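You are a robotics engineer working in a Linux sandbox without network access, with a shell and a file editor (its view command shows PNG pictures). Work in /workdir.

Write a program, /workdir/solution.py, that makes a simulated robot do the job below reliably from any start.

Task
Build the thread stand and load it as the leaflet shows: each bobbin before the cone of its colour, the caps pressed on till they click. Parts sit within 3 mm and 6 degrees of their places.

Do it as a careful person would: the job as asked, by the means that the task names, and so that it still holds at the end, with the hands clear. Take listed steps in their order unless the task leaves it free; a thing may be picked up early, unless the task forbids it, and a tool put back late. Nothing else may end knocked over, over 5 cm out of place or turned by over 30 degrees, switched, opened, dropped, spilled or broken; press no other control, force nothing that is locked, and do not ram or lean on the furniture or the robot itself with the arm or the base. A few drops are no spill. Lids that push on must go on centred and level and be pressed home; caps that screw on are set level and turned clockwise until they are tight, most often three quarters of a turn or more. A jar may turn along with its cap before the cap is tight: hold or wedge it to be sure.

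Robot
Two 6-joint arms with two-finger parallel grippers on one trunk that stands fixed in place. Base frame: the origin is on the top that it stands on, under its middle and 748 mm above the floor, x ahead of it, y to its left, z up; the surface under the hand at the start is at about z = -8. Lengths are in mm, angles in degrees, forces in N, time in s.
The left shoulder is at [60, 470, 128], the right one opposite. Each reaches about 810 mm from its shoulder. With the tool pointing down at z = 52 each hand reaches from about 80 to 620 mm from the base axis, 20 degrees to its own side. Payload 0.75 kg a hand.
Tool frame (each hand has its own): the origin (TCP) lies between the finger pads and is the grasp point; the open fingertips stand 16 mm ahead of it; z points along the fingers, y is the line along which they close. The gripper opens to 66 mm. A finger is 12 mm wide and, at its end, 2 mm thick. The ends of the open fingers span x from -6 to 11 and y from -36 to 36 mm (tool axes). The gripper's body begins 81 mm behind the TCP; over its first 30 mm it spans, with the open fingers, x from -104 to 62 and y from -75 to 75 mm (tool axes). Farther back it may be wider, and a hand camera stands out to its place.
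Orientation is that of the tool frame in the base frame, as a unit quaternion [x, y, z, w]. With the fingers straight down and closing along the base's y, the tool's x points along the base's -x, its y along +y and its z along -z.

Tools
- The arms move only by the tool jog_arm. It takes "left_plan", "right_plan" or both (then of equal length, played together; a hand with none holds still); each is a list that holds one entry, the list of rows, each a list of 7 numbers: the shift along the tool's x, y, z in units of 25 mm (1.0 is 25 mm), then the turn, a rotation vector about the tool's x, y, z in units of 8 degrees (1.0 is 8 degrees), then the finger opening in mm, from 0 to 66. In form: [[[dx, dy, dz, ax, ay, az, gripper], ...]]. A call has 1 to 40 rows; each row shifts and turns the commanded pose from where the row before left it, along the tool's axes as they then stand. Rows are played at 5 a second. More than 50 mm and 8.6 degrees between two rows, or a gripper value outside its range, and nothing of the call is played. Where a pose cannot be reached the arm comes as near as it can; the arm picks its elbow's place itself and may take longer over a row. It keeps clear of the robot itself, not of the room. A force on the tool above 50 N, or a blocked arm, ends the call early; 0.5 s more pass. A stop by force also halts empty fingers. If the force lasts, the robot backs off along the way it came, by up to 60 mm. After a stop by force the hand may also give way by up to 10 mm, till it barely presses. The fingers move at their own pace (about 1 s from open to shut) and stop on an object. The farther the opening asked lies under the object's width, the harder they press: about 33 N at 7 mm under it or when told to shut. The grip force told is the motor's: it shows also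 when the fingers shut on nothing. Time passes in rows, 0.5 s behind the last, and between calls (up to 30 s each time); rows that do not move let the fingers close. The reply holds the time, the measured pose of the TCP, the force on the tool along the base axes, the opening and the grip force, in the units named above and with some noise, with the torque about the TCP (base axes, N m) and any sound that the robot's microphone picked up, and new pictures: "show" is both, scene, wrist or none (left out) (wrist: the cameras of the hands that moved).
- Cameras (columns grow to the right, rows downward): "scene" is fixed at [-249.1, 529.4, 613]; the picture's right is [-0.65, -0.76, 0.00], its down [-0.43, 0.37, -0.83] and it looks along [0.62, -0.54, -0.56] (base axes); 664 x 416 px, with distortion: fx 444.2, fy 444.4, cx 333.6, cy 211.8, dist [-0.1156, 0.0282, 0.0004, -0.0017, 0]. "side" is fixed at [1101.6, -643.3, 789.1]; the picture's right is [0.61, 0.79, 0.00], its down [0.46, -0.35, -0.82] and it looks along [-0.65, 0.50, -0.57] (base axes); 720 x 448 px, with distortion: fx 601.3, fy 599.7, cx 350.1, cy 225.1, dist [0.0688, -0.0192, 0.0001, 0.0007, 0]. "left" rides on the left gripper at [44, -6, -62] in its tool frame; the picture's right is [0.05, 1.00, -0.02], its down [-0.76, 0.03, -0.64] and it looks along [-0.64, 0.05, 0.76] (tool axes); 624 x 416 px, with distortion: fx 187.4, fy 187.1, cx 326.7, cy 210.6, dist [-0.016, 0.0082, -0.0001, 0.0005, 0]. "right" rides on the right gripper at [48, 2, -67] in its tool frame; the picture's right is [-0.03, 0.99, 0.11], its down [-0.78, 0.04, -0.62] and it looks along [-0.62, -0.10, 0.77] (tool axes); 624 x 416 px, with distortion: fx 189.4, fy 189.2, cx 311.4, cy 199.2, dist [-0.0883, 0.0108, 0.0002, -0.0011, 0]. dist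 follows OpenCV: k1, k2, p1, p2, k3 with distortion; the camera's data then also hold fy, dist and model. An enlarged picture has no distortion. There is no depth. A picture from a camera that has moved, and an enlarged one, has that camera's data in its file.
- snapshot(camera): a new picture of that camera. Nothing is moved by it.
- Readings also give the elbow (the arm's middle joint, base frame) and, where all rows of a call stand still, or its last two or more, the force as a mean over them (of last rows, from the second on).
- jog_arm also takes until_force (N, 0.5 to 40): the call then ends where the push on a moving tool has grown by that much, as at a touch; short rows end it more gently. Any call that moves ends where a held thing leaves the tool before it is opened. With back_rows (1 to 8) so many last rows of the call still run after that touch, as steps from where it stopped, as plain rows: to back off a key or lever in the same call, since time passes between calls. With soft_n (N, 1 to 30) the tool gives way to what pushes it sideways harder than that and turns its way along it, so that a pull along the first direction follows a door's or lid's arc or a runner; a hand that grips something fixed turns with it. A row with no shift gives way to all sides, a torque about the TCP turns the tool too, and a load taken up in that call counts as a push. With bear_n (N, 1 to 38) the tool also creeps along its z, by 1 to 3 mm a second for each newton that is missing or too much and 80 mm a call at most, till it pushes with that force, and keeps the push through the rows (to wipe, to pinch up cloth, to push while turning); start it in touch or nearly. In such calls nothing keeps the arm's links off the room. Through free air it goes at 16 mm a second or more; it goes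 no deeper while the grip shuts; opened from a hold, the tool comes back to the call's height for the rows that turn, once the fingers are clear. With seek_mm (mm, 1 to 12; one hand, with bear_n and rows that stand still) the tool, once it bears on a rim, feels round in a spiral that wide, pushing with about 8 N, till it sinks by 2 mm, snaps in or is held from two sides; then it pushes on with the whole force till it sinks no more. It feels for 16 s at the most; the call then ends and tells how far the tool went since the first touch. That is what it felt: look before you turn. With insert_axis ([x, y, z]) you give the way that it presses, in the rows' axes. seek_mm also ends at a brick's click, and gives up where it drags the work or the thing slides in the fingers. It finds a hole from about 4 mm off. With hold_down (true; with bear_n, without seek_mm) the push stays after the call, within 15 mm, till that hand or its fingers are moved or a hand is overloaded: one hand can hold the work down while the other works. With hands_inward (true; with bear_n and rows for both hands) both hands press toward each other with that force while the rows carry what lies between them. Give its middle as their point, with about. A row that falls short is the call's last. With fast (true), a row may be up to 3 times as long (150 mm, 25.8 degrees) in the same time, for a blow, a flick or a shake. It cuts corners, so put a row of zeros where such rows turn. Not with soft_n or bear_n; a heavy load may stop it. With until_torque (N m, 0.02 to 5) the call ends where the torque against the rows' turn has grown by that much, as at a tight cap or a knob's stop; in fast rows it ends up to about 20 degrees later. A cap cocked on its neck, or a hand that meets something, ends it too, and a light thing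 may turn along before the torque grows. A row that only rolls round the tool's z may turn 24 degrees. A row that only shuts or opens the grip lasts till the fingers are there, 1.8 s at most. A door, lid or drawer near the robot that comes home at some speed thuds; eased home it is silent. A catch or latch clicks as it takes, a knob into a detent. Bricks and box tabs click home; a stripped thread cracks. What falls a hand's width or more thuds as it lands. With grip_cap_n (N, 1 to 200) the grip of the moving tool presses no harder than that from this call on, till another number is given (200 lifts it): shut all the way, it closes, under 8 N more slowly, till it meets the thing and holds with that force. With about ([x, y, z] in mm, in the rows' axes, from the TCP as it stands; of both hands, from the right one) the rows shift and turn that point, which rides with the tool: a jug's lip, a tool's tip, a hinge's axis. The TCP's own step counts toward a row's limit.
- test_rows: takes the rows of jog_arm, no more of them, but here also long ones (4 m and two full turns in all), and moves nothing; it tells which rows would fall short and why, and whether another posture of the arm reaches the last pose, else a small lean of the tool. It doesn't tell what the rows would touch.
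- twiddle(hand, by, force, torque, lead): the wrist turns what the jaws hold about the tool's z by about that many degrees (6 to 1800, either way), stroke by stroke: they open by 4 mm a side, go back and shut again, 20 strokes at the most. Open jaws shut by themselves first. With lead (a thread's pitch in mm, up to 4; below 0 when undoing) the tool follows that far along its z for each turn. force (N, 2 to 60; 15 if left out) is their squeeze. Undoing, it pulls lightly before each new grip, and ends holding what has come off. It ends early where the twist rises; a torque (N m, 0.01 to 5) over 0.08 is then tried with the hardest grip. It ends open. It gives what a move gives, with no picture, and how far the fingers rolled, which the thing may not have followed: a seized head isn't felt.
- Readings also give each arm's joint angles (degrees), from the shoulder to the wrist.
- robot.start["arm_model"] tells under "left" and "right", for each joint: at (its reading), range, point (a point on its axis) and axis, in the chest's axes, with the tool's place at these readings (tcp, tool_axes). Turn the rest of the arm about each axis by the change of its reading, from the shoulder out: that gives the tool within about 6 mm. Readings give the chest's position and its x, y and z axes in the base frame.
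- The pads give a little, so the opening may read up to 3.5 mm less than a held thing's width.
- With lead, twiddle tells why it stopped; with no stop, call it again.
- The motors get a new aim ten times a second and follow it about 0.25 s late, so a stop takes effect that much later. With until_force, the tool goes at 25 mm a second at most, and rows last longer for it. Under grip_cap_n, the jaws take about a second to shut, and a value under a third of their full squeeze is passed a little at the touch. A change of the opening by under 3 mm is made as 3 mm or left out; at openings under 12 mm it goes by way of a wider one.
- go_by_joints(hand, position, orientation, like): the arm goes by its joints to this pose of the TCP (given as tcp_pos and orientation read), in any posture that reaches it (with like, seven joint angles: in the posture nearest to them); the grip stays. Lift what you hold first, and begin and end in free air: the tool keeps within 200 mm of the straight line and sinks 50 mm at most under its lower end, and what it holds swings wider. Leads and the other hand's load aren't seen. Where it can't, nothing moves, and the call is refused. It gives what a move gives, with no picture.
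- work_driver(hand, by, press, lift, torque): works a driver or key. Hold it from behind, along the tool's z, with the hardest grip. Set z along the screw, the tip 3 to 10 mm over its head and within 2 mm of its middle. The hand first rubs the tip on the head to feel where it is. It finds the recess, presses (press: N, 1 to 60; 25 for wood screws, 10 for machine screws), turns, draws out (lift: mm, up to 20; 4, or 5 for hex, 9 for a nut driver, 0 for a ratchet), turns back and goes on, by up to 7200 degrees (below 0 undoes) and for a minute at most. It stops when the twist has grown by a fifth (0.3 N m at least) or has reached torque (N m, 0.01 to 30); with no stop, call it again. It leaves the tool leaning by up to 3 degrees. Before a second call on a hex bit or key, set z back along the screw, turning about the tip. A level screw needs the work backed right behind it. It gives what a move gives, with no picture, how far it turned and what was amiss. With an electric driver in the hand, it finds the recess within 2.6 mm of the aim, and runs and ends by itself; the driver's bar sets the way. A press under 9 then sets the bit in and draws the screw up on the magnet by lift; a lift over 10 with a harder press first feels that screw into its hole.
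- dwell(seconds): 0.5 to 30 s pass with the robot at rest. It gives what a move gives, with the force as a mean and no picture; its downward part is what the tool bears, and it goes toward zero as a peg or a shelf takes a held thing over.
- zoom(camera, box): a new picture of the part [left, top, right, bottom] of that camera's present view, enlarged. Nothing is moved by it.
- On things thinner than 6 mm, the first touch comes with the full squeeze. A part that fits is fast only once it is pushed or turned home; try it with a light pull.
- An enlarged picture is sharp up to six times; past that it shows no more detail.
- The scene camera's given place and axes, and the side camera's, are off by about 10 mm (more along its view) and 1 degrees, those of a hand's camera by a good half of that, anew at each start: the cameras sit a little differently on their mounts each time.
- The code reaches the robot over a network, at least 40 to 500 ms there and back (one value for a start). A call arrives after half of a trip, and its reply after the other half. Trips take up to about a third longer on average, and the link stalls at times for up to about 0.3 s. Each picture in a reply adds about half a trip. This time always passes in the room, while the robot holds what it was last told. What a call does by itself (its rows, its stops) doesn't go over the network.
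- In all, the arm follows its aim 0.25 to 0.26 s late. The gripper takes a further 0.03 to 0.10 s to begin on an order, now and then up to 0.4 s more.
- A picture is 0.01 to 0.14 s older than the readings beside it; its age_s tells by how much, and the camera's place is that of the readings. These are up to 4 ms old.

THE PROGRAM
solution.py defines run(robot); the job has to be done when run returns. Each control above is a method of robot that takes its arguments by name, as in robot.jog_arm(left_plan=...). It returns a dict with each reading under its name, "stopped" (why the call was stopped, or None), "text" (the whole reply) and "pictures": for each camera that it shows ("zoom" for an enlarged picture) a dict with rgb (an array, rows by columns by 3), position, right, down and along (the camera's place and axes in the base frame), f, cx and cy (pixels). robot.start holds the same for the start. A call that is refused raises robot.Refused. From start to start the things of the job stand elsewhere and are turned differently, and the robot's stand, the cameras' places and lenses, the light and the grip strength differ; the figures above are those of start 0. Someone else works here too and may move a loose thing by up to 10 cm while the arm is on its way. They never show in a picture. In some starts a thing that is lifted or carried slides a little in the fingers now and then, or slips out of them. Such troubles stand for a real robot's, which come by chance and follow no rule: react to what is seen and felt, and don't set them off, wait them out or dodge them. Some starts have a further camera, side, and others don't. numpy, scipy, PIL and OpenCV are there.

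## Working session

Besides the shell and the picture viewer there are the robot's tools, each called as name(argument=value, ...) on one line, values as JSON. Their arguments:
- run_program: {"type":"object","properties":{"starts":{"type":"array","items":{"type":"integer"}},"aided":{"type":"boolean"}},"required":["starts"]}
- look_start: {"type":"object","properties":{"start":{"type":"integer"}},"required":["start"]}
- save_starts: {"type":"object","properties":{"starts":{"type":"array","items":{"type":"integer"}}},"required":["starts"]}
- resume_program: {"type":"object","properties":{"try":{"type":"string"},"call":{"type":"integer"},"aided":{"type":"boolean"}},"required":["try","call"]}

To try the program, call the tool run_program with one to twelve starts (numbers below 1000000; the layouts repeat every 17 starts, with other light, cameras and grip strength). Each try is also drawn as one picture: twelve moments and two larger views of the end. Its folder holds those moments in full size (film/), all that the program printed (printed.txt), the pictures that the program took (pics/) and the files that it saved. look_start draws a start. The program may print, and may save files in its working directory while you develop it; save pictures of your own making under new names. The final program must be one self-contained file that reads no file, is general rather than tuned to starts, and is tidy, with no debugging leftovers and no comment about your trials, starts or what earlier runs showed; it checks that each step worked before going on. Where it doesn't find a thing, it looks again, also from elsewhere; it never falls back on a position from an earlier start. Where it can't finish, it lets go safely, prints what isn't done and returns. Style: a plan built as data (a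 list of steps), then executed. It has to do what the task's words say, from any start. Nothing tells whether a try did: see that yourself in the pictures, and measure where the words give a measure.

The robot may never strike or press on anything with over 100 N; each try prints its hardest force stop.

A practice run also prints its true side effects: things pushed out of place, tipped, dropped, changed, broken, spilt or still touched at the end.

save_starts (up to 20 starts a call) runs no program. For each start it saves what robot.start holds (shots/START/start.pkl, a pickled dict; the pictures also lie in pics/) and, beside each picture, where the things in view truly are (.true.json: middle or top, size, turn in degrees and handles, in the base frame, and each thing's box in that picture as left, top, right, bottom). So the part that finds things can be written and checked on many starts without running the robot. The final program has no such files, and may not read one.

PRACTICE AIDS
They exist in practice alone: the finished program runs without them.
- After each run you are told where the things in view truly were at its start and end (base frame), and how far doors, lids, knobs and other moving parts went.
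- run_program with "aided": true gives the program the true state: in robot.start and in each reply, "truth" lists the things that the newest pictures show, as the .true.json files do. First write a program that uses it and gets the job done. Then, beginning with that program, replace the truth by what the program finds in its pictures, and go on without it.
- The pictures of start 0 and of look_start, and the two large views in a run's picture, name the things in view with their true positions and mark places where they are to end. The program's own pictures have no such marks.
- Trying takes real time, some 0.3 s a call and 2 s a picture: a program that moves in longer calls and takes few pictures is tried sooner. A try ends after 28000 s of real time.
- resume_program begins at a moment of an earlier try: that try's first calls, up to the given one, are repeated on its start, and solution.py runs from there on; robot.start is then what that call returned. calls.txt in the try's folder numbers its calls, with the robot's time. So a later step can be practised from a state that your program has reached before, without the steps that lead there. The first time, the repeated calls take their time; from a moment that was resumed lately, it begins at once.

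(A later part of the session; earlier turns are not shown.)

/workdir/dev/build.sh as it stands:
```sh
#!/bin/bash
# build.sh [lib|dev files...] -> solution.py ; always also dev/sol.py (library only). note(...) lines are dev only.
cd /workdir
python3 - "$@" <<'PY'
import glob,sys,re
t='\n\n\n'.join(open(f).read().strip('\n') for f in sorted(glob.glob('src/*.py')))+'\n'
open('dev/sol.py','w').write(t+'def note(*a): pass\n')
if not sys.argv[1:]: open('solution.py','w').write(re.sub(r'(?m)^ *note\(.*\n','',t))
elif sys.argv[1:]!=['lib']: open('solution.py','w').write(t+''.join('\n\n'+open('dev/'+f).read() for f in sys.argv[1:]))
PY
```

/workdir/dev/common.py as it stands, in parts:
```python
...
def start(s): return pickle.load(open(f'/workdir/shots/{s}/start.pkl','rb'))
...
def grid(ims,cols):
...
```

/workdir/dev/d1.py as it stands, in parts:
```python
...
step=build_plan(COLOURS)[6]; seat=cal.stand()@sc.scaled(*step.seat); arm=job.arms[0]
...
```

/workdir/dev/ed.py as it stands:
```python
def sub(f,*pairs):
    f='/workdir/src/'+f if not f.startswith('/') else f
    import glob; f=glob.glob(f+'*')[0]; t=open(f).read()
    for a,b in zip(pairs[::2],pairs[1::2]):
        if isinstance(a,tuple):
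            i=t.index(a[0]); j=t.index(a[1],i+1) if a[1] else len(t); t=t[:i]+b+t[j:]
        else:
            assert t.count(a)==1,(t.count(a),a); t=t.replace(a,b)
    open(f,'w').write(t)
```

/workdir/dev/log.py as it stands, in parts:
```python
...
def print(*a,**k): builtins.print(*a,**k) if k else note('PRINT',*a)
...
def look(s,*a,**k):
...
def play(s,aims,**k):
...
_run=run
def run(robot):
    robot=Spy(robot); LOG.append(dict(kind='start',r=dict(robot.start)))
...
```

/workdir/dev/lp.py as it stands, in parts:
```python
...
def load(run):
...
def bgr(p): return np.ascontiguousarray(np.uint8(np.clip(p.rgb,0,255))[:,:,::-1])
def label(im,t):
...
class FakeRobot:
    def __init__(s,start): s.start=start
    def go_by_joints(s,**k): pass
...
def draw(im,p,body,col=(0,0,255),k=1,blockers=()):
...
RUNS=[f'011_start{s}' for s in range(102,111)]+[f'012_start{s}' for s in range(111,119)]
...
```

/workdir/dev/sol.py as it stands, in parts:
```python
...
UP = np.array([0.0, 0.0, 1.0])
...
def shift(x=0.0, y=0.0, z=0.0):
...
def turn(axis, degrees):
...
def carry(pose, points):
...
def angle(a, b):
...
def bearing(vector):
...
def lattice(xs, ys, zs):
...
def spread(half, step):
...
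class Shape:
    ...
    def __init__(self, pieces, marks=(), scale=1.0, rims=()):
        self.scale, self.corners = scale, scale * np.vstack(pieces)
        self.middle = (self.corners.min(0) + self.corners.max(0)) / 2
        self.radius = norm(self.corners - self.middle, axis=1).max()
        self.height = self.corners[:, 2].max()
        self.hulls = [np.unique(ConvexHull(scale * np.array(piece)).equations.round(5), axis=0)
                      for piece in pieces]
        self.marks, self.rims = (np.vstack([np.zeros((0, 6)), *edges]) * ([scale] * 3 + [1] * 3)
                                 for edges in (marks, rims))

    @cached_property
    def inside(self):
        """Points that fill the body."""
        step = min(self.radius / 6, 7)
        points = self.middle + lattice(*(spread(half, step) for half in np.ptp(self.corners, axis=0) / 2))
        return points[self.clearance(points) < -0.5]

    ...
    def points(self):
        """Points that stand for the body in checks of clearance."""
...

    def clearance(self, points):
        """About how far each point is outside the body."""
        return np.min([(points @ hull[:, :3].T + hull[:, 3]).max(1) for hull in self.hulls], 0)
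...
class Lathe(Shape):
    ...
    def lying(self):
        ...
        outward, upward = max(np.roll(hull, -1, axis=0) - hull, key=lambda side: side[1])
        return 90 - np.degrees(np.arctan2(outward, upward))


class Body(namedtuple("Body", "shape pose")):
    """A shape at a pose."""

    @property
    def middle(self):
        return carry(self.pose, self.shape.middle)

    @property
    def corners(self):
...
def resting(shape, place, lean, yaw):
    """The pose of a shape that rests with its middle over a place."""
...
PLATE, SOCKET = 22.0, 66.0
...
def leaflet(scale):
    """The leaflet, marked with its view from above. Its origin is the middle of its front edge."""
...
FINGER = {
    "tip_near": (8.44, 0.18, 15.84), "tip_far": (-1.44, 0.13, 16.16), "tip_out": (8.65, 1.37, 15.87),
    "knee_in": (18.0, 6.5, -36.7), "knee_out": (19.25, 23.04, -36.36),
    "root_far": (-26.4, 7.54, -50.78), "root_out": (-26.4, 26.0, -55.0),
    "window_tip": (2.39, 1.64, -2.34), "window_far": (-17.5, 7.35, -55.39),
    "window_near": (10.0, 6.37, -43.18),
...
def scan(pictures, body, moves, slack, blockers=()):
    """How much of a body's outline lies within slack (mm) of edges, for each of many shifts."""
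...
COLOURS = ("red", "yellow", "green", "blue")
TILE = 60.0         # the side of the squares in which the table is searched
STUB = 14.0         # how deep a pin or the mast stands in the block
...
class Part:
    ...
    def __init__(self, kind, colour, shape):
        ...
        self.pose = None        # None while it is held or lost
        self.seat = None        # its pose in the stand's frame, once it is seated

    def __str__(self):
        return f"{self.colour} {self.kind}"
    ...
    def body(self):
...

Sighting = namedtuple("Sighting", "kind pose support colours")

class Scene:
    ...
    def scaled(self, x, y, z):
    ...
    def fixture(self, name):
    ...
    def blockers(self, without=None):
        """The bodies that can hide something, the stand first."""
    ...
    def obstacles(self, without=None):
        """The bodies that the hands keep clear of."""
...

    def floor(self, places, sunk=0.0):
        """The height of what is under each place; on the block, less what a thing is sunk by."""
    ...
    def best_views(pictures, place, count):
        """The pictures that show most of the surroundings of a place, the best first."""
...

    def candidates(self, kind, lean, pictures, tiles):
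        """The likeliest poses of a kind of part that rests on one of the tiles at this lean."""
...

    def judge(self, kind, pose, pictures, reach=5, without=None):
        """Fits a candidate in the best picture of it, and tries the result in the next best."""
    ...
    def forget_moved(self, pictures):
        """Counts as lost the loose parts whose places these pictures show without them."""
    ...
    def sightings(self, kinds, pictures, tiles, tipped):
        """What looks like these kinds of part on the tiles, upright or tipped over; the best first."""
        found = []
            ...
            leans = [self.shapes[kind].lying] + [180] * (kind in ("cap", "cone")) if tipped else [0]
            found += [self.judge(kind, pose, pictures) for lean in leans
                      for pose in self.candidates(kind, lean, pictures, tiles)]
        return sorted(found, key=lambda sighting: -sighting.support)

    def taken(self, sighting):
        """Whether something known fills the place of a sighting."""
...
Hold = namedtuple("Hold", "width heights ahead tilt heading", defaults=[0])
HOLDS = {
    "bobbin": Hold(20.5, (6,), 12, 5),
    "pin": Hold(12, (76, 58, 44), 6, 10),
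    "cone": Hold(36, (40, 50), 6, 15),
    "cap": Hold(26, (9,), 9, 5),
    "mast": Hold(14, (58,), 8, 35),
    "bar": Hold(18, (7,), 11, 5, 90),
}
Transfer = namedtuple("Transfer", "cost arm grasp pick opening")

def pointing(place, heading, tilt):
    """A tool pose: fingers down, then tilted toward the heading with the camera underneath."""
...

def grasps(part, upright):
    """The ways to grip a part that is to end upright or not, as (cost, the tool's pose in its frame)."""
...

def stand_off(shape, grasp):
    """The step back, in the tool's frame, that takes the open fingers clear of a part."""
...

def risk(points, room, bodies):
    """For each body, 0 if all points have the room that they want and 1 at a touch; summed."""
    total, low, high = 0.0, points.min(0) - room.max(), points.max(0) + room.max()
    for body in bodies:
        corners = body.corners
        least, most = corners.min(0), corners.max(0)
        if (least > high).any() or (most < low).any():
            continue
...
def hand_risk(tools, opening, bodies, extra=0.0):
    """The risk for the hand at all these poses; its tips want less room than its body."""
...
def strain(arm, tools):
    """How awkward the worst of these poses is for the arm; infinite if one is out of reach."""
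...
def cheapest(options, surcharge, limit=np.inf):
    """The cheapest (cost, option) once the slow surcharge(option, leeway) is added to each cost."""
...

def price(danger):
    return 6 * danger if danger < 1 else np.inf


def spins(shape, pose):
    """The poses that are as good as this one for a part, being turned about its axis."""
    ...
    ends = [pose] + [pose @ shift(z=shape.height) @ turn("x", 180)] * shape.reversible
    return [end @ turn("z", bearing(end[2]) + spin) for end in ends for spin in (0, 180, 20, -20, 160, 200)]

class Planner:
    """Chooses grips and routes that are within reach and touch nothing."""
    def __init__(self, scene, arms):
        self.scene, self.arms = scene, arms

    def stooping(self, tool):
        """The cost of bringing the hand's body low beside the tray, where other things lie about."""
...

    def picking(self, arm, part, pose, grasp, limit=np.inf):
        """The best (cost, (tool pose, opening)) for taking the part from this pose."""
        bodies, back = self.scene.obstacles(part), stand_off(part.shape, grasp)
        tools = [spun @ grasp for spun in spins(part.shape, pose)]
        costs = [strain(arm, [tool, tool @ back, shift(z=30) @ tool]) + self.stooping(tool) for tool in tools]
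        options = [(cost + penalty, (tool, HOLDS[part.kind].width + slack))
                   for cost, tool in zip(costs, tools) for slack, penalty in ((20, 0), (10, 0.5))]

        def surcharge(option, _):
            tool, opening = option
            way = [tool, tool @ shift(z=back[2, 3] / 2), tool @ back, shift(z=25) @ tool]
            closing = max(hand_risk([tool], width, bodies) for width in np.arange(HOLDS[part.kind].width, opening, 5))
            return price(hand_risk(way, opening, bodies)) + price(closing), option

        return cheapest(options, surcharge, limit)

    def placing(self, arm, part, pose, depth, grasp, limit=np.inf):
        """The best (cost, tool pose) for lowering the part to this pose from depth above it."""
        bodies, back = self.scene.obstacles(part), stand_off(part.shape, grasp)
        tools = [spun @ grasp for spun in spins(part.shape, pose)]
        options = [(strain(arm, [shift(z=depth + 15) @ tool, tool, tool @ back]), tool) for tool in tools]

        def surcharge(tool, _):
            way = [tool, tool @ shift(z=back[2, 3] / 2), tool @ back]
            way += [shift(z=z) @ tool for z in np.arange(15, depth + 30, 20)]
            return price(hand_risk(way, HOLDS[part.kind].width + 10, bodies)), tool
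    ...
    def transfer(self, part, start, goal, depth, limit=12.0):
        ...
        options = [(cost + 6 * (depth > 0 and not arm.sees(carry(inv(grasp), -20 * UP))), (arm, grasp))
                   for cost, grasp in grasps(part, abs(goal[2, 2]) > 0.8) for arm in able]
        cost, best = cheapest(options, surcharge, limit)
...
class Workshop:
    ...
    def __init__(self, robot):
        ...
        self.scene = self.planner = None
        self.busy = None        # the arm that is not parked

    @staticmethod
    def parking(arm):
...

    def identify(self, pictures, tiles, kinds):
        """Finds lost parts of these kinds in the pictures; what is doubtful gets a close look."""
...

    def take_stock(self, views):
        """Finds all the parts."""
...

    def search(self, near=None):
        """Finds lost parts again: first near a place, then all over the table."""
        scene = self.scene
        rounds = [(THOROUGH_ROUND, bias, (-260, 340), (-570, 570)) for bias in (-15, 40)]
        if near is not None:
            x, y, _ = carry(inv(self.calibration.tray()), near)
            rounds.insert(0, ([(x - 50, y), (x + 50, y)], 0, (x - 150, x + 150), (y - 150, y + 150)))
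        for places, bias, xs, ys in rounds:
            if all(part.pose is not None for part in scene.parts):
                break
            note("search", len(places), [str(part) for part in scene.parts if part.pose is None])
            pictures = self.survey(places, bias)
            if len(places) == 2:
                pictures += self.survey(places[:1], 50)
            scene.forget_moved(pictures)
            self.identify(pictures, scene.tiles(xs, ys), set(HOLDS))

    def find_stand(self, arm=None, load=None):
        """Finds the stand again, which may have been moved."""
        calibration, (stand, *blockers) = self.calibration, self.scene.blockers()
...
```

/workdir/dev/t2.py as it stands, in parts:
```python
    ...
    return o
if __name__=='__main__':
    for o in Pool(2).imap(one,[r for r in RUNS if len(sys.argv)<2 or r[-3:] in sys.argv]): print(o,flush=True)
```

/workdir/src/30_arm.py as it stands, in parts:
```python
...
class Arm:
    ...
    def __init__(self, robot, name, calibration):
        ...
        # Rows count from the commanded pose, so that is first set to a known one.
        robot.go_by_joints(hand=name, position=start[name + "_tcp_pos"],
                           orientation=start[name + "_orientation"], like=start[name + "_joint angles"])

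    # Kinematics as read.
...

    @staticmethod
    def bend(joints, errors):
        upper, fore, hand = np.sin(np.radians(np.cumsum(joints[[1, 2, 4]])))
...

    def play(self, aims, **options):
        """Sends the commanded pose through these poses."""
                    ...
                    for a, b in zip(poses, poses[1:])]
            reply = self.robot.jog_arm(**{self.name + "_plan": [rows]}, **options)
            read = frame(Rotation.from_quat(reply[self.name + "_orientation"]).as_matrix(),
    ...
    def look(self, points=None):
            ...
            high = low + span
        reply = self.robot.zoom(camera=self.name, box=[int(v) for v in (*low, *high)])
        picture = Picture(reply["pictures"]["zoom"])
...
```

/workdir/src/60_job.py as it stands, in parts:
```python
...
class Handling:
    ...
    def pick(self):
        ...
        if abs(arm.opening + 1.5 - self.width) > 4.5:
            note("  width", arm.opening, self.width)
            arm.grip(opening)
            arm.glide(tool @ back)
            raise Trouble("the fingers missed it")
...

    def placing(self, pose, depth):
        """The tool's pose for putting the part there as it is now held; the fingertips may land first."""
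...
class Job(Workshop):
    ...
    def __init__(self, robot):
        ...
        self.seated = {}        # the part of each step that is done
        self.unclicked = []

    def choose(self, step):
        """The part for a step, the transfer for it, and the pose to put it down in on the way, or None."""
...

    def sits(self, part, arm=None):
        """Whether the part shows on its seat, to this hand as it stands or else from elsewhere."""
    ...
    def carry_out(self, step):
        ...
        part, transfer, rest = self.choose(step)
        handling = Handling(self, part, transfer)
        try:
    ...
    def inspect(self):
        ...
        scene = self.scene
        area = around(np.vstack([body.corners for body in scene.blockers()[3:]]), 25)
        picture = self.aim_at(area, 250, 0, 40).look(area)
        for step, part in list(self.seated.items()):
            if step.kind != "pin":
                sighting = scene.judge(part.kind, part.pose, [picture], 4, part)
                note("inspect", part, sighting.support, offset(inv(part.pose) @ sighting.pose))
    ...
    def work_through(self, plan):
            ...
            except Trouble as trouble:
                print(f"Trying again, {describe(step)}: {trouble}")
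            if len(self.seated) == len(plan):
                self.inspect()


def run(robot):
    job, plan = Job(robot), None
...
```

```bash
cd /workdir/dev && python3 - <<'E'
from ed import sub
sub('10','''        self.scale, self.corners = scale, scale * np.vstack(pieces)
''','''        self.pieces = [scale * np.array(piece) for piece in pieces]
        self.scale, self.corners = scale, np.vstack(self.pieces)
''','''        self.hulls = [np.unique(ConvexHull(scale * np.array(piece)).equations.round(5), axis=0)
                      for piece in pieces]
''','''        self.hulls = [np.unique(ConvexHull(piece).equations.round(5), axis=0) for piece in self.pieces]
''','''        return 90 - np.degrees(np.arctan2(outward, upward))
''','''        return 90 - np.degrees(np.arctan2(outward, upward))

    @cached_property
    def underside(self):
        """Points along the side on which the body lies."""
        radii, heights = np.vstack(self.sections).T
        more = np.arange(3, self.height, 6)
        radii, heights = np.r_[radii, np.interp(more, heights, radii)], np.r_[heights, more]
        return np.c_[radii, 0 * radii, np.clip(heights, 3, self.height - 3)]
''','''    def clearance(self, points):
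        return self.shape.clearance((points''','''    @cached_property
    def bounds(self):
        return self.corners.min(0), self.corners.max(0)

    def clearance(self, points):
        return self.shape.clearance((points''')
sub('40',('    def floor(self','    @staticmethod\n    def best_views'),'',
'''        self.seat = None        # its pose in the stand's frame, once it is seated
''','''        self.seat = None        # its pose in the stand's frame, once it is seated
        self.misses = []        # the tool poses from which the fingers did not get it
''',
'''Sighting = namedtuple(''','''class Relief:
    """A map of how high some bodies reach, a cell to the millimetre."""

    ORIGIN, SIZE = np.array([300, 900]), np.array([1200, 1800])

    def __init__(self, bodies):
        pieces = sorted((carry(pose, piece) for shape, pose in bodies for piece in shape.pieces),
                        key=lambda piece: piece[:, 2].max())
        self.heights = np.full(self.SIZE[::-1], pieces[0][:, 2].max(), np.float32)
        for piece in pieces:
            cv2.fillConvexPoly(self.heights, cv2.convexHull(np.int32(piece[:, :2] + self.ORIGIN)), piece[:, 2].max())

    def under(self, points):
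        cells = np.clip(points[..., :2] + self.ORIGIN, 0, self.SIZE - 1).astype(int)
        return self.heights[cells[..., 1], cells[..., 0]]


Sighting = namedtuple(''',
('    def candidates(self','    def judge(self'),'''    def restings(self, kind, lean, yaw, places, relief):
        """How a part would rest at each place: pairs of a pose at the first one and shifts from there."""
        shape, offsets = self.shapes[kind], places - places[0]
        if kind not in ("pin", "mast", "cone") or lean % 180 == 0:
            in_block = self.fixture("block").clearance(places + 5 * UP) < 0
            floors = relief.under(places) - STUB * self.scale * in_block * (kind in ("pin", "mast"))
            return [(resting(shape, places[0], lean, yaw), offsets + np.outer(floors - places[0, 2], UP))]
        # What is long settles at the lean that brings its middle lowest.
        poses = [resting(shape, places[0], lean + more, yaw) for more in spread(28, 7)]
        sides = np.array([carry(pose, shape.underside) for pose in poses])[:, :, None]
        lifts = (relief.under(sides + offsets) - sides[..., 2]).max(1)
        best = (lifts + [carry(pose, shape.middle)[2:] for pose in poses]).argmin(0)
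        return [(poses[k], (offsets + np.outer(lifts[k], UP))[best == k]) for k in np.unique(best)]

    def candidates(self, kind, lean, pictures, tiles):
        """The likeliest poses of a kind of part that rests on one of the tiles at this lean."""
        shape, found = self.shapes[kind], []
        round_about = isinstance(shape, Lathe) and lean % 180 == 0
        yaws = [0] if round_about else np.arange(0, 180 if kind == "bar" else 360, 380 / shape.radius)
        offsets = lattice(spread(TILE / 2, 2), spread(TILE / 2, 2), [0]) @ self.calibration.tray()[:3, :3].T
        offsets = offsets[np.argsort(norm(offsets, axis=1))]
        relief = Relief(body for body in self.obstacles() if body.shape.height < 70 and body.shape.radius > 90)
        for tile in tiles:
            views = self.best_views(pictures, tile, 3 if round_about else 2)
            for yaw in yaws if views else ():
                for pose, moves in self.restings(kind, lean, yaw, tile + offsets, relief):
                    scores = scan(views, Body(shape, pose), moves, 1.3 if round_about else 2)
                    for _ in range(3 if round_about else 1):
                        best = scores.argmax()
                        found.append((scores[best], shift(*moves[best]) @ pose))
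                        scores[norm((moves - moves[best])[:, :2], axis=1) < 12] = 0
        return [pose for score, pose in sorted(found, key=lambda entry: -entry[0])[:25] if score > 0.25]

''')
sub('50',('HOLDS = {','Transfer ='),'''HOLDS = {
    "bobbin": Hold(20.5, (6, 11), 12, 5),
    "pin": Hold(12, (76, 58, 44, 33, 88), 6, 10),
    "cone": Hold(36, (40, 50, 25), 6, 15),
    "cap": Hold(26, (9, 14), 9, 5),
    "mast": Hold(14, (58, 70, 40), 8, 35),
    "bar": Hold(18, (7,), 11, 5, 90),
}
''',('def grasps(part','def stand_off'),'''def grasps(part, start, goal):
    """The ways to grip a part between two poses, as (cost, the tool's pose in the part's frame)."""
    hold, shape = HOLDS[part.kind], part.shape
    begins_upright, ends_upright = (abs(pose[2, 2]) > 0.8 for pose in (start, goal))
    for (rank, height), tilt in itertools.product(enumerate(hold.heights), range(-95, 96, 10)):
        grasp = pointing(height * shape.scale * UP, hold.heading, tilt) @ shift(-3.5, 0, -hold.ahead)
        floors = [(resting(shape, 0 * UP, 180 * (start[2, 2] < -0.8), 0), 3)] * int(begins_upright or ends_upright)
        if not (begins_upright and ends_upright):
            floors.append((resting(shape, 0 * UP, shape.lying, 0) @ turn("z", 180 * (tilt < 0)), 7))
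        for floor, most in floors:      # the fingertips are raised clear of what the part rests on
            lowest = carry(floor @ grasp, list(FINGER.values()))[:, 2].min()
            grasp = shift(*np.clip(2 - lowest, 0, most) * floor[2, :3]) @ grasp
        askew = tilt - hold.tilt if ends_upright else abs(tilt) - 90
        yield (0.3 if shape.height > 30 else 1) * rank + (askew / 45) ** 2, grasp


''',
'''def risk(points, room, bodies):
    """For each body, 0 if all points have the room that they want and 1 at a touch; summed."""
''','''def risk(points, room, bodies):
    """For each body, 0 if all points have the room that they want and 1 at a touch; summed."""
''',
'''        corners = body.corners
        least, most = corners.min(0), corners.max(0)
''','''        least, most = body.bounds
''',
'''def price(danger):
    return 6 * danger if danger < 1 else np.inf
''','''def price(danger, bearable=1.0):
    return 6 * danger / bearable if danger < bearable else np.inf
''',
'''for spin in (0, 180, 20, -20, 160, 200)]''','''for spin in (0, 180, 12, -12, 168, 192)]''',
'''        self.scene, self.arms = scene, arms
''','''        self.scene, self.arms = scene, arms
        self.bearable = 1.0     # the risk that a pick may have; above 1, the fingers may graze things
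''',
('    def picking(self','    def placing(self'),'''    def picking(self, arm, part, pose, grasp, limit=np.inf):
        """The best (cost, (tool pose, opening)) for taking the part from this pose."""
        bodies, back, width = self.scene.obstacles(part), stand_off(part.shape, grasp), HOLDS[part.kind].width
        tools = [spun @ grasp for spun in spins(part.shape, pose)]
        costs = [strain(arm, [tool, tool @ back, shift(z=30) @ tool]) + self.stooping(tool)
                 + sum(max(1 - norm(abs(tool - miss)[:3, 3] / 30 + np.cross(tool[:3, 1], miss[:3, 1]) ** 2), 0)
                       for miss in part.misses) for tool in tools]
        options = [(cost + penalty, (tool, width + slack))
                   for cost, tool in zip(costs, tools) for slack, penalty in ((20, 0), (10, 0.5), (5, 2))]

        @cache
        def gripping(pose_bytes):
            return price(hand_risk([np.frombuffer(pose_bytes).reshape(4, 4)], width, bodies), self.bearable)

        def surcharge(option, leeway_left):
            tool, opening = option
            if gripping(tool.tobytes()) >= leeway_left:
                return np.inf, None
            way = [tool, tool @ shift(z=back[2, 3] / 2), tool @ back, shift(z=25) @ tool]
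            risks = [hand_risk([tool], closing, bodies) for closing in np.arange(width, opening, 5)]
            return price(max(hand_risk(way, opening, bodies), *risks), self.bearable), option

        return cheapest(options, surcharge, limit)

''',
'''grasps(part, abs(goal[2, 2]) > 0.8)''','''grasps(part, start, goal)''',
'''    @staticmethod
    def raised(''','''    def clear_away(self, part):
        """A free place for a part that is in the way, and the transfer to it; or None."""
        def surcharge(rest, leeway_left):
            transfer = self.transfer(part, part.pose, rest, 0, leeway_left)
            return (transfer.cost, (rest, transfer)) if transfer else (np.inf, None)

        return cheapest(self.rests(part, part.body.middle), surcharge, 12)[1]

    @staticmethod
    def raised(''')
sub('60',('    def choose(self','    def sits(self'),'''    def way_for(self, step, parts):
        """A part to take, its transfer and the pose to put it down in (None for the seat); or None."""
        planner, seat = self.planner, self.calibration.stand() @ self.scene.scaled(*step.seat)
        best, limit = None, 12.0
        for part in sorted(parts, key=lambda part: -part.pose[2, 2]):
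            transfer = planner.transfer(part, part.pose, seat, step.depth, limit)
            if transfer:
                best, limit = (part, transfer, None), transfer.cost
        for part in parts if limit > 2 else ():
            relay = planner.relay(part, seat, step.depth, limit - 0.5 if best else 20)
            if relay:
                return part, relay[1], relay[0]
        return best

    def choose(self, step):
        """The next thing to do for a step; if its part is hemmed in, a neighbour is moved first."""
        loose = [part for part in self.scene.parts if part.seat is None and part.pose is not None]
        parts = [part for part in loose if (part.kind, part.colour) == (step.kind, step.colour)]
        if not parts:
            self.search()
            raise Trouble("it is not found")
        gaps = {other: min(part.body.clearance(other.body.corners).min() for part in parts)
                for other in loose if other not in parts}
        for self.planner.bearable in (1.0, 4.0):
            way = self.way_for(step, parts)
            if way:
                return way
            for other in sorted(gaps, key=gaps.get):
                away = gaps[other] < 35 and self.planner.clear_away(other)
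                if away:
                    return other, away[1], away[0]
        raise Trouble("no hand can bring it")

''','''            note("  width", arm.opening, self.width)
''','''            note("  width", arm.opening, self.width)
            part.misses.append(tool)
''')
E
./build.sh lib; python3 d1.py >/dev/null 2>&1; time python3 t10.py
```

```text
102 10s missing []
   bo:r15/0.2 bo:r5/0.0 bo:r5/0.0 bo:r15/0.1 pi:l25/0.4 pi:l15/0.0 pi:l5/0.0 pi:l5/0.0 co:r25/0.4 co:r15/0.0 co:r15/0.0 co:r15/0.0 ca:l25/1.1 ca:l15/0.2 ca:l5/0.1 ca:l-5/0.1 ma:l25/0.2 ba:l15/0.2 3s mem 297
103 16s missing []
   bo:r15/0.5 bo:r5/0.1 bo:r-5/0.2 bo:r-5/0.1 pi:l35/0.6 pi:l15/0.0 pi:l5/0.0 pi:l5/0.0 co:r35/1.2 co:r15/0.1 co:r15/0.0 co:r15/0.0 ca:l35/1.2 ca:l15/0.1 ca:l5/0.0 caL:l45/6.4 ma:l25/0.1 ba:l25/0.3 6s mem 313
104 15s missing ['grey cap']
   bo:r25/1.0 bo:r15/0.1 bo:r5/0.0 bo:r5/0.1 pi:l25/0.2 pi:l15/0.0 pi:l5/0.0 pi:l5/0.0 co:r35/1.5 co:r25/0.2 co:r15/0.0 co:r25/0.1 ca:l25/1.0 ca:l15/0.2 ca:l5/0.1 cap:it is not! ma:l25/0.2 ba:l25/0.4 2s mem 306
105 0s missing ['grey pin']
   bo:r25/0.7 bo:r5/0.1 bo:r15/0.1 bo:r5/0.1 pi:l35/0.6 pi:l25/0.1 pi:l5/0.0 pin:it is not! co:r35/1.4 co:r15/0.2 co:r15/0.0 co:r15/0.0 ca:l35/1.1 ca:l15/0.4 ca:l5/0.0 ca:l5/0.0 ma:l25/0.1 ba:r25/0.5 3s mem 313
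106 80s missing []
   bo:r15/0.3 bo:r5/0.0 bo:r15/0.4 bo:r15/0.1 pi:l25/0.6 pi:l15/0.0 pi:l5/0.0 piL:l65/3.6 co:r25/0.2 co:r15/0.0 co:r15/0.0 co:r15/0.0 ca:l35/1.2 ca:l15/0.3 ca:l5/0.1 ca:l-5/0.1 ma:l25/0.2 ba:r15/0.1 5s mem 324
107 11s missing []
   bo:r15/0.2 bo:r5/0.0 bo:r5/0.0 bo:r5/0.0 pi:l35/0.6 pi:l15/0.1 pi:l5/0.0 pi:l5/0.0 co:r25/0.3 co:r15/0.0 co:r15/0.1 co:r15/0.0 ca:l35/1.2 ca:l15/0.3 ca:l5/0.0 ca:l5/0.1 ma:l25/0.1 ba:r15/0.2 3s mem 306
108 10s missing []
   bo:r25/0.8 bo:r15/0.1 bo:r5/0.0 bo:r5/0.0 pi:l25/0.1 pi:l15/0.0 pi:l5/0.0 pi:l15/0.0 co:l25/0.4 co:r25/0.2 co:r15/0.0 co:r15/0.0 ca:l25/0.7 ca:l15/0.1 ca:l5/0.1 ca:l-5/0.2 ma:l25/0.1 ba:r25/0.3 2s mem 306
109 75s missing []
   bo:r15/0.3 bo:r5/0.0 bo:r15/0.2 bo:r5/0.0 pi:l25/0.3 pi:l15/0.0 pi:l5/0.0 piL:l95/1.5> piL:l65/2.7 co:r25/0.6 co:r15/0.0 co:r15/0.0 co:r15/0.0 ca:l25/1.0 ca:l15/0.2 ca:l5/0.0 ca:l-5/0.1 ma:l15/0.2 ba:l25/0.4 11s mem 321
110 10s missing []
   bo:r15/0.4 bo:r5/0.0 bo:r-5/0.1 bo:r-5/0.1 pi:l25/0.1 pi:l15/0.0 pi:l5/0.0 pi:l5/0.0 co:r25/0.3 co:r15/0.0 co:r15/0.0 co:r15/0.0 ca:l25/0.6 ca:l5/0.0 ca:l5/0.0 ca:l-5/0.1 ma:l25/0.1 ba:r15/0.1 2s mem 324
111 9s missing []
   bo:r15/0.2 bo:r5/0.2 bo:r5/0.0 bo:r15/0.1 pi:l35/0.9 pi:l25/0.1 pi:l5/0.0 pi:l5/0.0 co:r25/0.3 co:r15/0.0 co:r15/0.0 co:r15/0.0 ca:l35/1.2 ca:l25/0.8 ca:l5/0.0 ca:l-5/0.3 ma:l25/0.2 ba:r15/0.2 4s mem 324
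112 16s missing []
   bo:r15/0.2 bo:r5/0.0 bo:r5/0.1 bo:r5/0.2 pi:l25/0.4 pi:l15/0.0 pi:l5/0.0 pi:l5/0.0 co:r25/0.1 co:r15/0.0 co:r15/0.0 co:r15/0.0 ca:l25/1.1 ca:l15/0.3 ca:l-15/0.4 caL:r55/2.2 ma:l15/0.2 ba:l15/0.2 3s mem 324
113 84s missing ['grey cap']
   bo:r15/0.3 bo:r5/0.1 bo:r5/0.0 bo:r-15/0.4 pi:l25/0.2 pi:l15/0.0 pi:l5/0.0 piL:l95/0.6> piL:l65/2.7 co:r25/0.3 co:r15/0.0 co:r15/0.0 co:r15/0.0 ca:l25/0.9 ca:l15/0.5 ca:l-5/1.6 cap:it is not! ma:l25/0.2 ba:r15/0.1 10s mem 330
114 77s missing []
   bo:r15/6.7 bo:r5/0.1 bo:r5/0.0 bo:r5/0.1 pi:l25/0.1 pi:l15/0.0 pi:l5/0.0 piL:l95/0.0> piL:l65/3.1 co:r25/0.4 co:r15/0.0 co:r15/0.0 co:r15/0.0 ca:l25/0.6 ca:l5/0.1 ca:l5/0.0 ca:l-5/0.1 ma:l25/0.2 ba:r15/0.1 14s mem 331
115 80s missing []
   bo:r15/0.4 bo:r5/0.0 bo:r-5/0.1 bo:r5/0.0 pi:l35/0.6 pi:l25/0.1 pi:l15/0.0 piL:l-65/4.7 co:r25/0.4 co:r15/0.0 co:r15/0.0 co:r15/0.0 ca:l35/1.2 ca:l25/0.5 ca:l15/0.2 ca:l5/0.1 ma:l25/0.1 ba:r15/0.1 9s mem 330
116 84s missing []
   bo:r15/0.6 bo:r25/1.2 bo:r-15/1.9 bo:r15/0.3 pi:l35/1.2 pi:l15/0.0 pi:l5/0.0 piL:l85/0.0> piL:r-65/3.6 co:r35/1.0 co:r15/0.0 co:r15/0.0 co:r15/0.0 ca:l35/1.2 ca:l15/0.2 ca:l5/0.0 ca:l-5/0.2 ma:l25/0.2 ba:l25/0.3 16s mem 331
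117 11s missing []
   bo:r45/2.5 bo:l25/0.3 bo:r15/0.3 bo:r5/0.1 pi:l15/0.0 pi:l15/0.0 pi:l5/0.0 pi:l5/0.0 co:r15/0.0> co:l25/0.3 co:l35/0.9 co:r25/0.2 co:r15/0.0 ca:l15/0.1 ca:l5/0.0 ca:l5/0.0 ca:l5/0.2 ma:l25/0.1 ba:l5/0.1 4s mem 330
118 85s missing []
   bo:r15/0.4 bo:r15/0.3 bo:r25/0.2 bo:r5/0.0 pi:l35/0.8 pi:l25/0.1 pi:l5/0.0 piL:l95/0.0> piL:l65/3.2 co:r25/1.0 co:r15/0.0 co:r15/0.0 co:r15/0.0 ca:l35/1.3 ca:l15/0.5 ca:l5/0.0 caL:l95/4.4> caL:l55/2.0 ma:l25/0.1 ba:l25/0.4 18s mem 337
real	7m39.027s
user	13m28.944s
sys	0m1.159s
```

```bash
cd /workdir/dev
cat t2.py | head -20; cat > d2.py <<'E'
from t2 import *
ims=[]
for run in [r for r in RUNS if r[-3:] in sys.argv]:
    L,cal,A,sc,P=setup(run); poses,ls,lp_=pickle.load(open(f'/tmp/parts{run}.pkl','rb'))
    for p,q in zip(sc.parts,poses): p.pose=q
    c=[p for p in sc.parts if p.kind=='cap' and p.pose is not None]; c.sort(key=lambda p:p.pose[2,2])
    pic_=sc.best_views(P['survey'],c[0].body.middle,1)[0] if c[0].pose[2,2]<.9 else P['survey'][3 if run[-3:]=='105' else 0]
    im=bgr(pic_); im=np.uint8(255*(im/255.)**.7)
    for p in sc.parts:
        if p.pose is not None: draw(im,pic_,p.body,(0,255,0) if p.pose[2,2]>.9 else (0,0,255))
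    ims.append(label(im[::-1,::-1],run[-3:]))
cv2.imwrite('/tmp/a.png',grid(ims,2))
E
python3 d2.py 103 104 105 112 113 118
```

```text
from lp import *
import time
from multiprocessing import Pool
cv2.setNumThreads(1)
KIND={'rod':'mast'}
def setup(run):
    L=load(run); cal,A=recal(L); cal.fix_scale(); sc=Scene(cal)
    P={t:[A[e['hand']].register(pic(e)) for e in pics(L) if e['tag']==t] for t in('cal','survey','leaflet')}
    return L,cal,A,sc,P
def one(run):
    L,cal,A,sc,P=setup(run); t0=time.time(); T=truth(int(run[-3:])%17); b=[t for t in T if 'base' in t['name']][0]
    W=cal.stand()@inv(shift(*b['centre'][:2],b['centre'][2]-22*sc.scale)@turn('z',b['yaw']+90))
    pp=P['survey']+P['cal']; log=[]; J=sc.judge
    def judge(kind,pose,pictures):
        r=J(kind,pose,pictures); log.append((kind,r,r.colours)); return r
    sc.judge=judge
    tiles=np.vstack([sc.tiles((-200,330),(130,520)),sc.tiles((-200,330),(-520,-130))])
    small=[p for p in sc.parts if p.kind!='bar']
    sc.find(small,pp,tiles,.7); t1=time.time(); sc.find(sc.parts[-1:],pp,sc.tiles((-150,-90),(-30,30)),.7); sc.find(small,pp,tiles,.55,True); t2=time.time()
    o=f'{run} {t1-t0:.0f}+{t2-t1:.0f}s missing {[str(p) for p in sc.parts if p.pose is None]}'; worst=[]
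```

View /tmp/a.png

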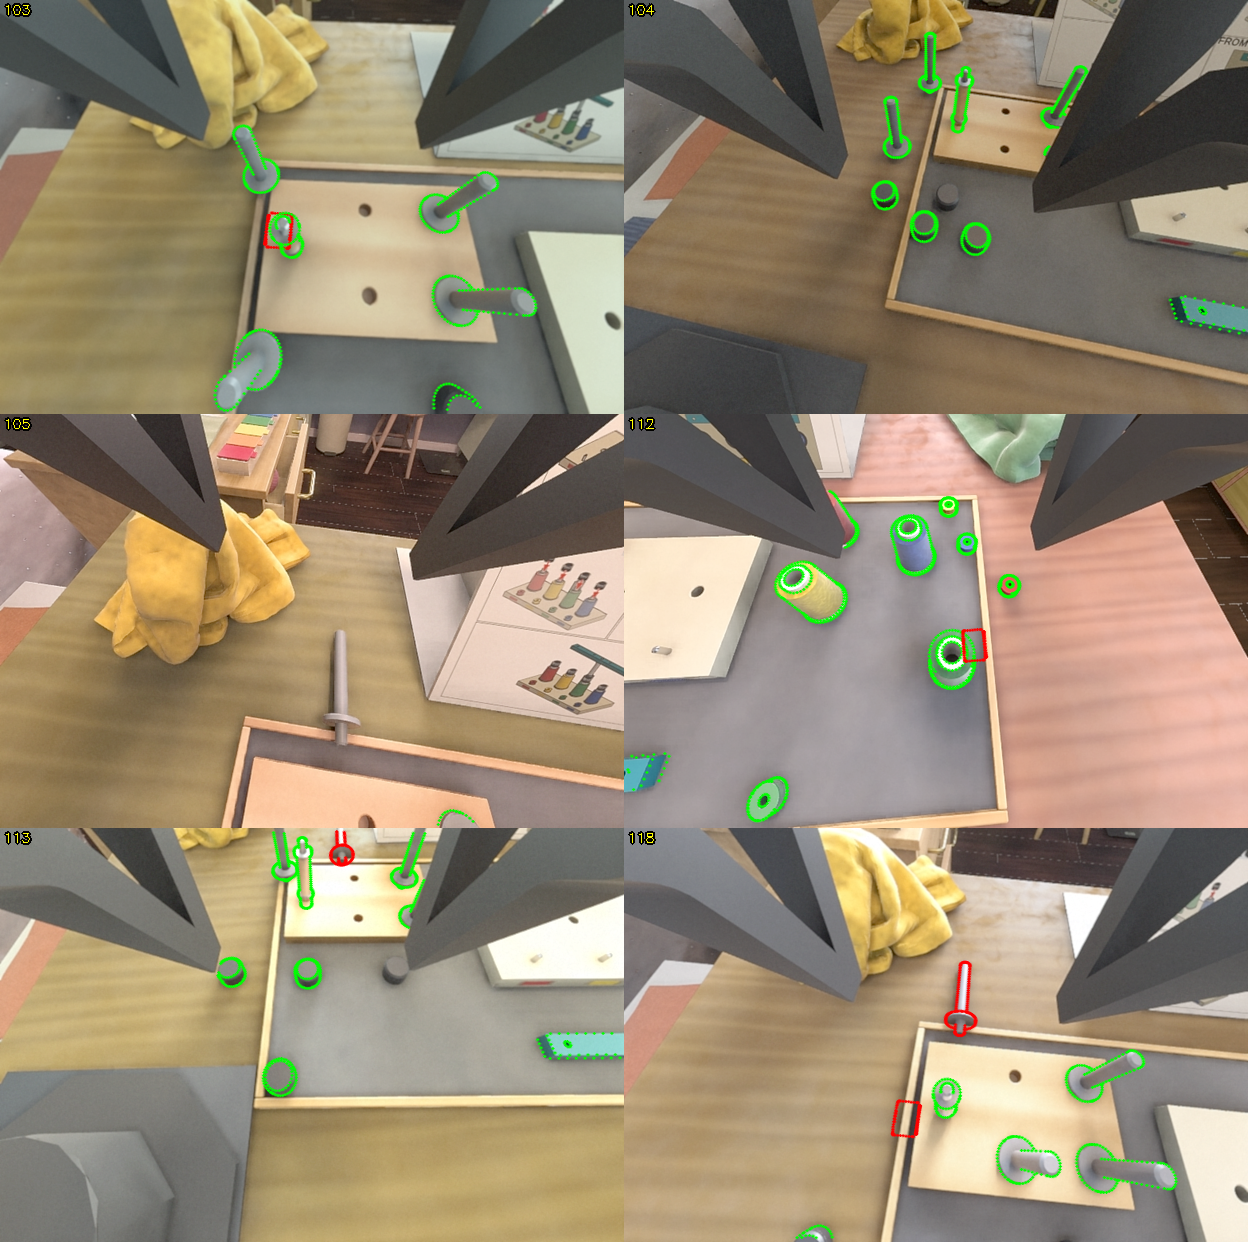

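```bash
cd /workdir/dev && cat > d3.py <<'E'
from t2 import *
for run in [r for r in RUNS if r[-3:] in sys.argv]:
    L,cal,A,sc,P=setup(run); pp=P['survey']+P['cal']
    tiles=np.vstack([sc.tiles((-200,330),ys) for ys in((130,520),(-520,-130))])
    print(run)
    for s in sc.sightings({'cap'},pp,tiles,False)[:9]: print('  ',(inv(cal.tray())@s.pose)[:3,3].round(),'%.2f'%s.support,s.colours)
E
python3 d3.py 104 113 118
```

```text
011_start104
   [-63. 380. -26.] 0.86 ['steel', 'grey']
   [-90. 333. -20.] 0.76 ['steel', 'grey']
   [-93. 283. -20.] 0.70 ['steel', 'grey', 'yellow']
   [-56. 315. -20.] 0.56 ['steel', 'grey']
   [ 328. -391.  -26.] 0.53 ['steel', 'grey', 'green']
   [189. 416. -26.] 0.52 ['steel', 'yellow']
   [167. 492. -26.] 0.47 ['steel', 'yellow']
   [167. 492. -26.] 0.47 ['steel', 'yellow']
   [ 243. -250.  -26.] 0.46 ['steel', 'grey', 'yellow']
012_start113
   [-48. 410. -27.] 0.84 ['steel', 'grey']
   [-52. 329. -21.] 0.77 ['steel', 'grey']
   [-147.  350.  -21.] 0.76 ['steel', 'grey']
   [-50. 239. -21.] 0.62 ['steel', 'grey']
   [195. 445. -27.] 0.54 ['steel', 'yellow']
   [ -61. -247.  -21.] 0.51 ['steel', 'grey', 'yellow']
   [ -67. -300.  -21.] 0.50 ['steel', 'red']
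   [165. 511. -27.] 0.48 ['steel', 'yellow']
   [ -29. -298.  -21.] 0.46 ['steel', 'grey', 'green']
012_start118
   [-54. 402. -26.] 0.85 ['steel', 'grey']
   [-61. 284. -21.] 0.81 ['steel', 'grey']
   [-133.  242.  -21.] 0.81 ['steel', 'grey']
   [-46. 223. -21.] 0.58 ['steel', 'grey']
   [189. 415. -26.] 0.56 ['steel', 'yellow']
   [ -12. -301.  -20.] 0.50 ['steel', 'grey', 'blue']
   [ 328. -391.  -26.] 0.46 ['steel', 'grey', 'green']
   [ 70. 202.  -6.] 0.45 ['steel', 'grey']
   [164. 490. -26.] 0.43 ['steel', 'yellow']
```

```bash
cd /workdir/dev && python3 - <<'E'
from ed import sub
sub('55',('    def identify(self','    def take_stock('),'''    def look_closer(self, sighting):
        """Checks a doubtful sighting from close by, and from a second side unless it is plain then."""
        area = around(Body(self.scene.shapes[sighting.kind], sighting.pose).corners, 22)
        for bias, slant, reach in ((-30, 25, 14), (35, 35, 4)):
            with contextlib.suppress(Trouble):
                picture = self.aim_at(area, 190, bias, slant).look(area)
                sighting = self.scene.judge(sighting.kind, sighting.pose, [picture], reach)
                note("   closer", sighting.kind, sighting.support)
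                if not 0.58 < sighting.support < 0.8:
                    break
        return sighting

    def identify(self, pictures, tiles, kinds):
        """Finds lost parts of these kinds in the pictures."""
        scene, found, refuted = self.scene, [], []

        def claimant(sighting):
            return next((part for part in scene.parts if part.pose is None and part.kind == sighting.kind
                         and part.colour in sighting.colours and not scene.taken(sighting)), None)

        for tipped, least in ((False, 0.62), (True, 0.48)):
            lost = {part.kind for part in scene.parts if part.pose is None}
            found += scene.sightings(lost & kinds, pictures, tiles, tipped)
            found.sort(key=lambda sighting: -sighting.support)
            while found and found[0].support > least and len(refuted) < 8:
                sighting = found.pop(0)
                middle, axis = carry(sighting.pose, scene.shapes[sighting.kind].middle), sighting.pose[:3, 2]
                if not claimant(sighting) or any(kind == sighting.kind and norm(place - middle) < 5
                                                 and way @ axis > 0.98 for kind, place, way in refuted):
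                    continue
                note("  maybe", sighting.kind, sighting.support)
                if sighting.support < 0.76 or tipped:
                    sighting = self.look_closer(sighting)
                if sighting.support > 0.64 and claimant(sighting):
                    note("found", claimant(sighting), sighting.support, (inv(self.calibration.tray()) @ sighting.pose)[:3, 3], sighting.pose[2, 2])
                    claimant(sighting).pose = sighting.pose
                else:
                    note("refuted", sighting.kind, sighting.support, sighting.colours, (inv(self.calibration.tray()) @ sighting.pose)[:3, 3], sighting.pose[2, 2])
                    refuted.append((sighting.kind, middle, axis))

''',('    def search(self','    def find_stand('),'''    def search(self, near=None):
        """Finds lost parts again: near a place, or else all over the table, each time from a new side."""
        scene = self.scene
        if all(part.pose is not None for part in scene.parts):
            return
        if near is not None:
            x, y, _ = carry(inv(self.calibration.tray()), near)
            pictures = self.survey([(x - 50, y), (x + 50, y)], 0) + self.survey([(x - 50, y)], 50)
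            tiles = scene.tiles((x - 150, x + 150), (y - 150, y + 150))
        elif self.search_sides:
            pictures = self.survey(THOROUGH_ROUND, self.search_sides.pop(0))
            tiles = scene.tiles((-260, 340), (-570, 570))
        else:
            return
        note("search", len(pictures), [str(part) for part in scene.parts if part.pose is None])
        scene.forget_moved(pictures)
        self.identify(pictures, tiles, set(HOLDS))

''','''        self.busy = None        # the arm that is not parked
''','''        self.busy = None        # the arm that is not parked
        self.search_sides = [-15, 40, -45, 15, 70]
''')
sub('40','''            found += [self.judge(kind, pose, pictures) for lean in leans
                      for pose in self.candidates(kind, lean, pictures, tiles)]
        return sorted(found, key=lambda sighting: -sighting.support)
''','''            chance = 0.1 * (tipped and kind in ("cap", "bobbin"))       # a plain oblong fits many things
            for lean in leans:
                for pose in self.candidates(kind, lean, pictures, tiles):
                    sighting = self.judge(kind, pose, pictures)
                    found.append(sighting._replace(support=sighting.support - chance))
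        return found
''','upright or tipped over; the best first.','upright or tipped over.')
sub('60','''        for step, part in list(self.seated.items()):
            if step.kind != "pin":
''','''        covered = {step.seat[1] for step in self.seated if step.kind == "cone"}
        for step, part in list(self.seated.items()):
            if step.kind != "pin" or step.seat[1] not in covered:
''','''        area = around(np.vstack([body.corners for body in scene.blockers()[3:]]), 25)
''','''        area = around(np.vstack([scene.blockers()[0].corners,
                                 *(part.body.corners for part in self.seated.values())]), 25)
''','''                print(f"Trying again, {describe(step)}: {trouble}")
            if len(self.seated) == len(plan):
''','''                print(f"Trying again, {describe(step)}: {trouble}")
            if len(self.seated) == len(plan) or tries[step] % 3 == 0:
''','''        self.unclicked = []
''','''        self.unclicked = []
        self.handling = None
''',
('def run(robot)',None),'''    def withdraw(self):
        """Leaves the hands empty and clear of the work."""
        for arm in sorted(self.arms, key=lambda arm: arm is not self.busy):
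            with contextlib.suppress(Trouble):
                if arm.holding:
                    self.recover(self.handling)
                self.travel(arm, self.parking(arm))


def run(robot):
    job, plan = Job(robot), None
    try:
        views = job.calibrate()
        plan = build_plan(job.read_leaflet())
        job.take_stock(views)
        job.work_through(plan)
    except Trouble as trouble:
        print("Giving up:", trouble)
    job.withdraw()
    if plan is None:
        print("Not done: all of the job")
        return
    undone = [describe(step) for step in plan if step not in job.seated]
    undone += [f"the click of {describe(step)}" for step in job.unclicked]
    print("Not done: " + "; ".join(undone) if undone else "The stand is built and loaded.")
''','''                self.inspect()


    def withdraw''','''                self.inspect()

    def withdraw''','''        handling = Handling(self, part, transfer)''','''        handling = self.handling = Handling(self, part, transfer)''')
sub('30','''        robot.go_by_joints(hand=name, position=start[name + "_tcp_pos"],
                           orientation=start[name + "_orientation"], like=start[name + "_joint angles"])
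''','''        self.call("go_by_joints", hand=name, position=start[name + "_tcp_pos"],
                  orientation=start[name + "_orientation"], like=start[name + "_joint angles"])

    def call(self, control, **arguments):
        try:
            return getattr(self.robot, control)(**arguments)
        except self.robot.Refused as refusal:
            raise Trouble(f"refused: {refusal}") from None
''','''self.robot.jog_arm(**{self.name + "_plan": [rows]}, **options)''','''self.call("jog_arm", **{self.name + "_plan": [rows]})''','def play(self, aims, **options)','def play(self, aims)',
'self.robot.zoom(camera','self.call("zoom", camera')
E
cat > mc.py <<'E'
# mc.py seed n : drop parts at random and see whether the planner finds a way
from t2 import *
def job_for(run):
    L,cal,A,sc,P=setup(run); job=Job(FakeRobot(L[0]['r'])); job.calibration=cal; job.arms=list(A.values()); job.scene=sc; job.planner=Planner(sc,job.arms)
    poses,ls,lp_=pickle.load(open(f'/tmp/parts{run}.pkl','rb')); sc.leaflet=Body(leaflet(ls),lp_); job.search=lambda *a:None
    return job,poses
def case(job,poses,seed):
    rng=np.random.default_rng(seed); sc=job.scene; cal=job.calibration; plan=build_plan(COLOURS); k=rng.integers(17)
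    for p,q in zip(sc.parts,poses): p.pose,p.seat=q,None
    for step in plan[:k+1]:
        part=next(p for p in sc.parts if (p.kind,p.colour)==step[:2] and p.seat is None)
        if step is not plan[k]: part.seat=sc.scaled(*step.seat)
    a=part.pose[:3,3]; b=(cal.stand()@sc.scaled(*step.seat))[:3,3]; part.pose=None
    relief=Relief(x for x in sc.obstacles() if x.shape.height<70 and x.shape.radius>90)
    lean=part.shape.lying if part.kind in('pin','mast') else rng.choice([0,part.shape.lying,180*(part.kind=='cap')],p=[.2,.5,.3])
    while True:
        at=a+rng.uniform()*(b-a)+rng.normal(0,35,3); at[2]=cal.tray()[2,3]-PLATE*sc.scale
        (pose,mv),=sc.restings(part.kind,lean,rng.uniform(0,360),at[None],relief); pose=shift(*mv[0])@pose; pts=carry(pose,part.shape.points)
        if all(x.clearance(pts).min()>-1.5 for x in sc.obstacles()): break
    part.pose=pose; return step,part
if __name__=='__main__':
  for n,run in enumerate([r for r in RUNS if r[-3:] in('102','107','108','110','111','117')]):
    job,poses=job_for(run)
    for seed in range(100*n,100*n+int(sys.argv[1])):
        if sys.argv[2:] and str(seed) not in sys.argv[2:]: continue
        step,part=case(job,poses,seed); t0=time.time()
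        o=f"{seed} {part.kind} {carry(inv(job.calibration.tray()),part.body.middle).round().astype(int)} ax{part.pose[2,2]:.1f}/{bearing(part.pose[:3,2]):.0f}"
        for k in range(6):
            try: p,tr,rest=job.choose(step)
            except Trouble as t: o+=' FAIL'; break
            o+=f" {'' if p is part else p.kind[:2]+':'}{tr.arm.name[0]}{(180-angle(tr.grasp[:3,2],UP))*(1 if tr.grasp[2,0]<0 else -1):.0f}/{tr.cost:.1f}"+'!'*(job.planner.bearable>1)
            if rest is None and p is part: break
            if p is not part and p.kind==part.kind: p.pose=None; o=o[:o.rindex(' ')]
            else: p.pose=rest; o+='>'
        else: o+=' LOOP'
        print(o,'%.0fs'%(time.time()-t0),flush=True)
E
sed -i 's/    def __init__(s,start): s.start=start/    Refused=KeyError\n    def __init__(s,start): s.start=start/' lp.py
./build.sh log.py; (OMP_NUM_THREADS=1 nohup nice python3 mc.py 14 > /tmp/mc.txt 2>&1 &); sleep 60; cat /tmp/mc.txt
```

```text
0 cap [-124  289   -9] ax0.0/-142 l55/2.5 0s
1 cone [  24 -126   32] ax1.0/0 r25/0.3 0s
2 cap [-100  157   -9] ax0.0/68 l55/2.5 0s
3 cap [-44  12  12] ax0.0/172 l-35/6.6! 15s
4 cap [-84 341  -9] ax0.0/172 l75/5.7 4s
5 cone [ 112 -201   11] ax1.0/0 r15/0.0 0s
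6 pin [-11 275   1] ax-0.4/119 l-95/5.0> l65/3.1 16s
7 mast [ 89 306   3] ax0.0/109 l55/1.4 0s
```

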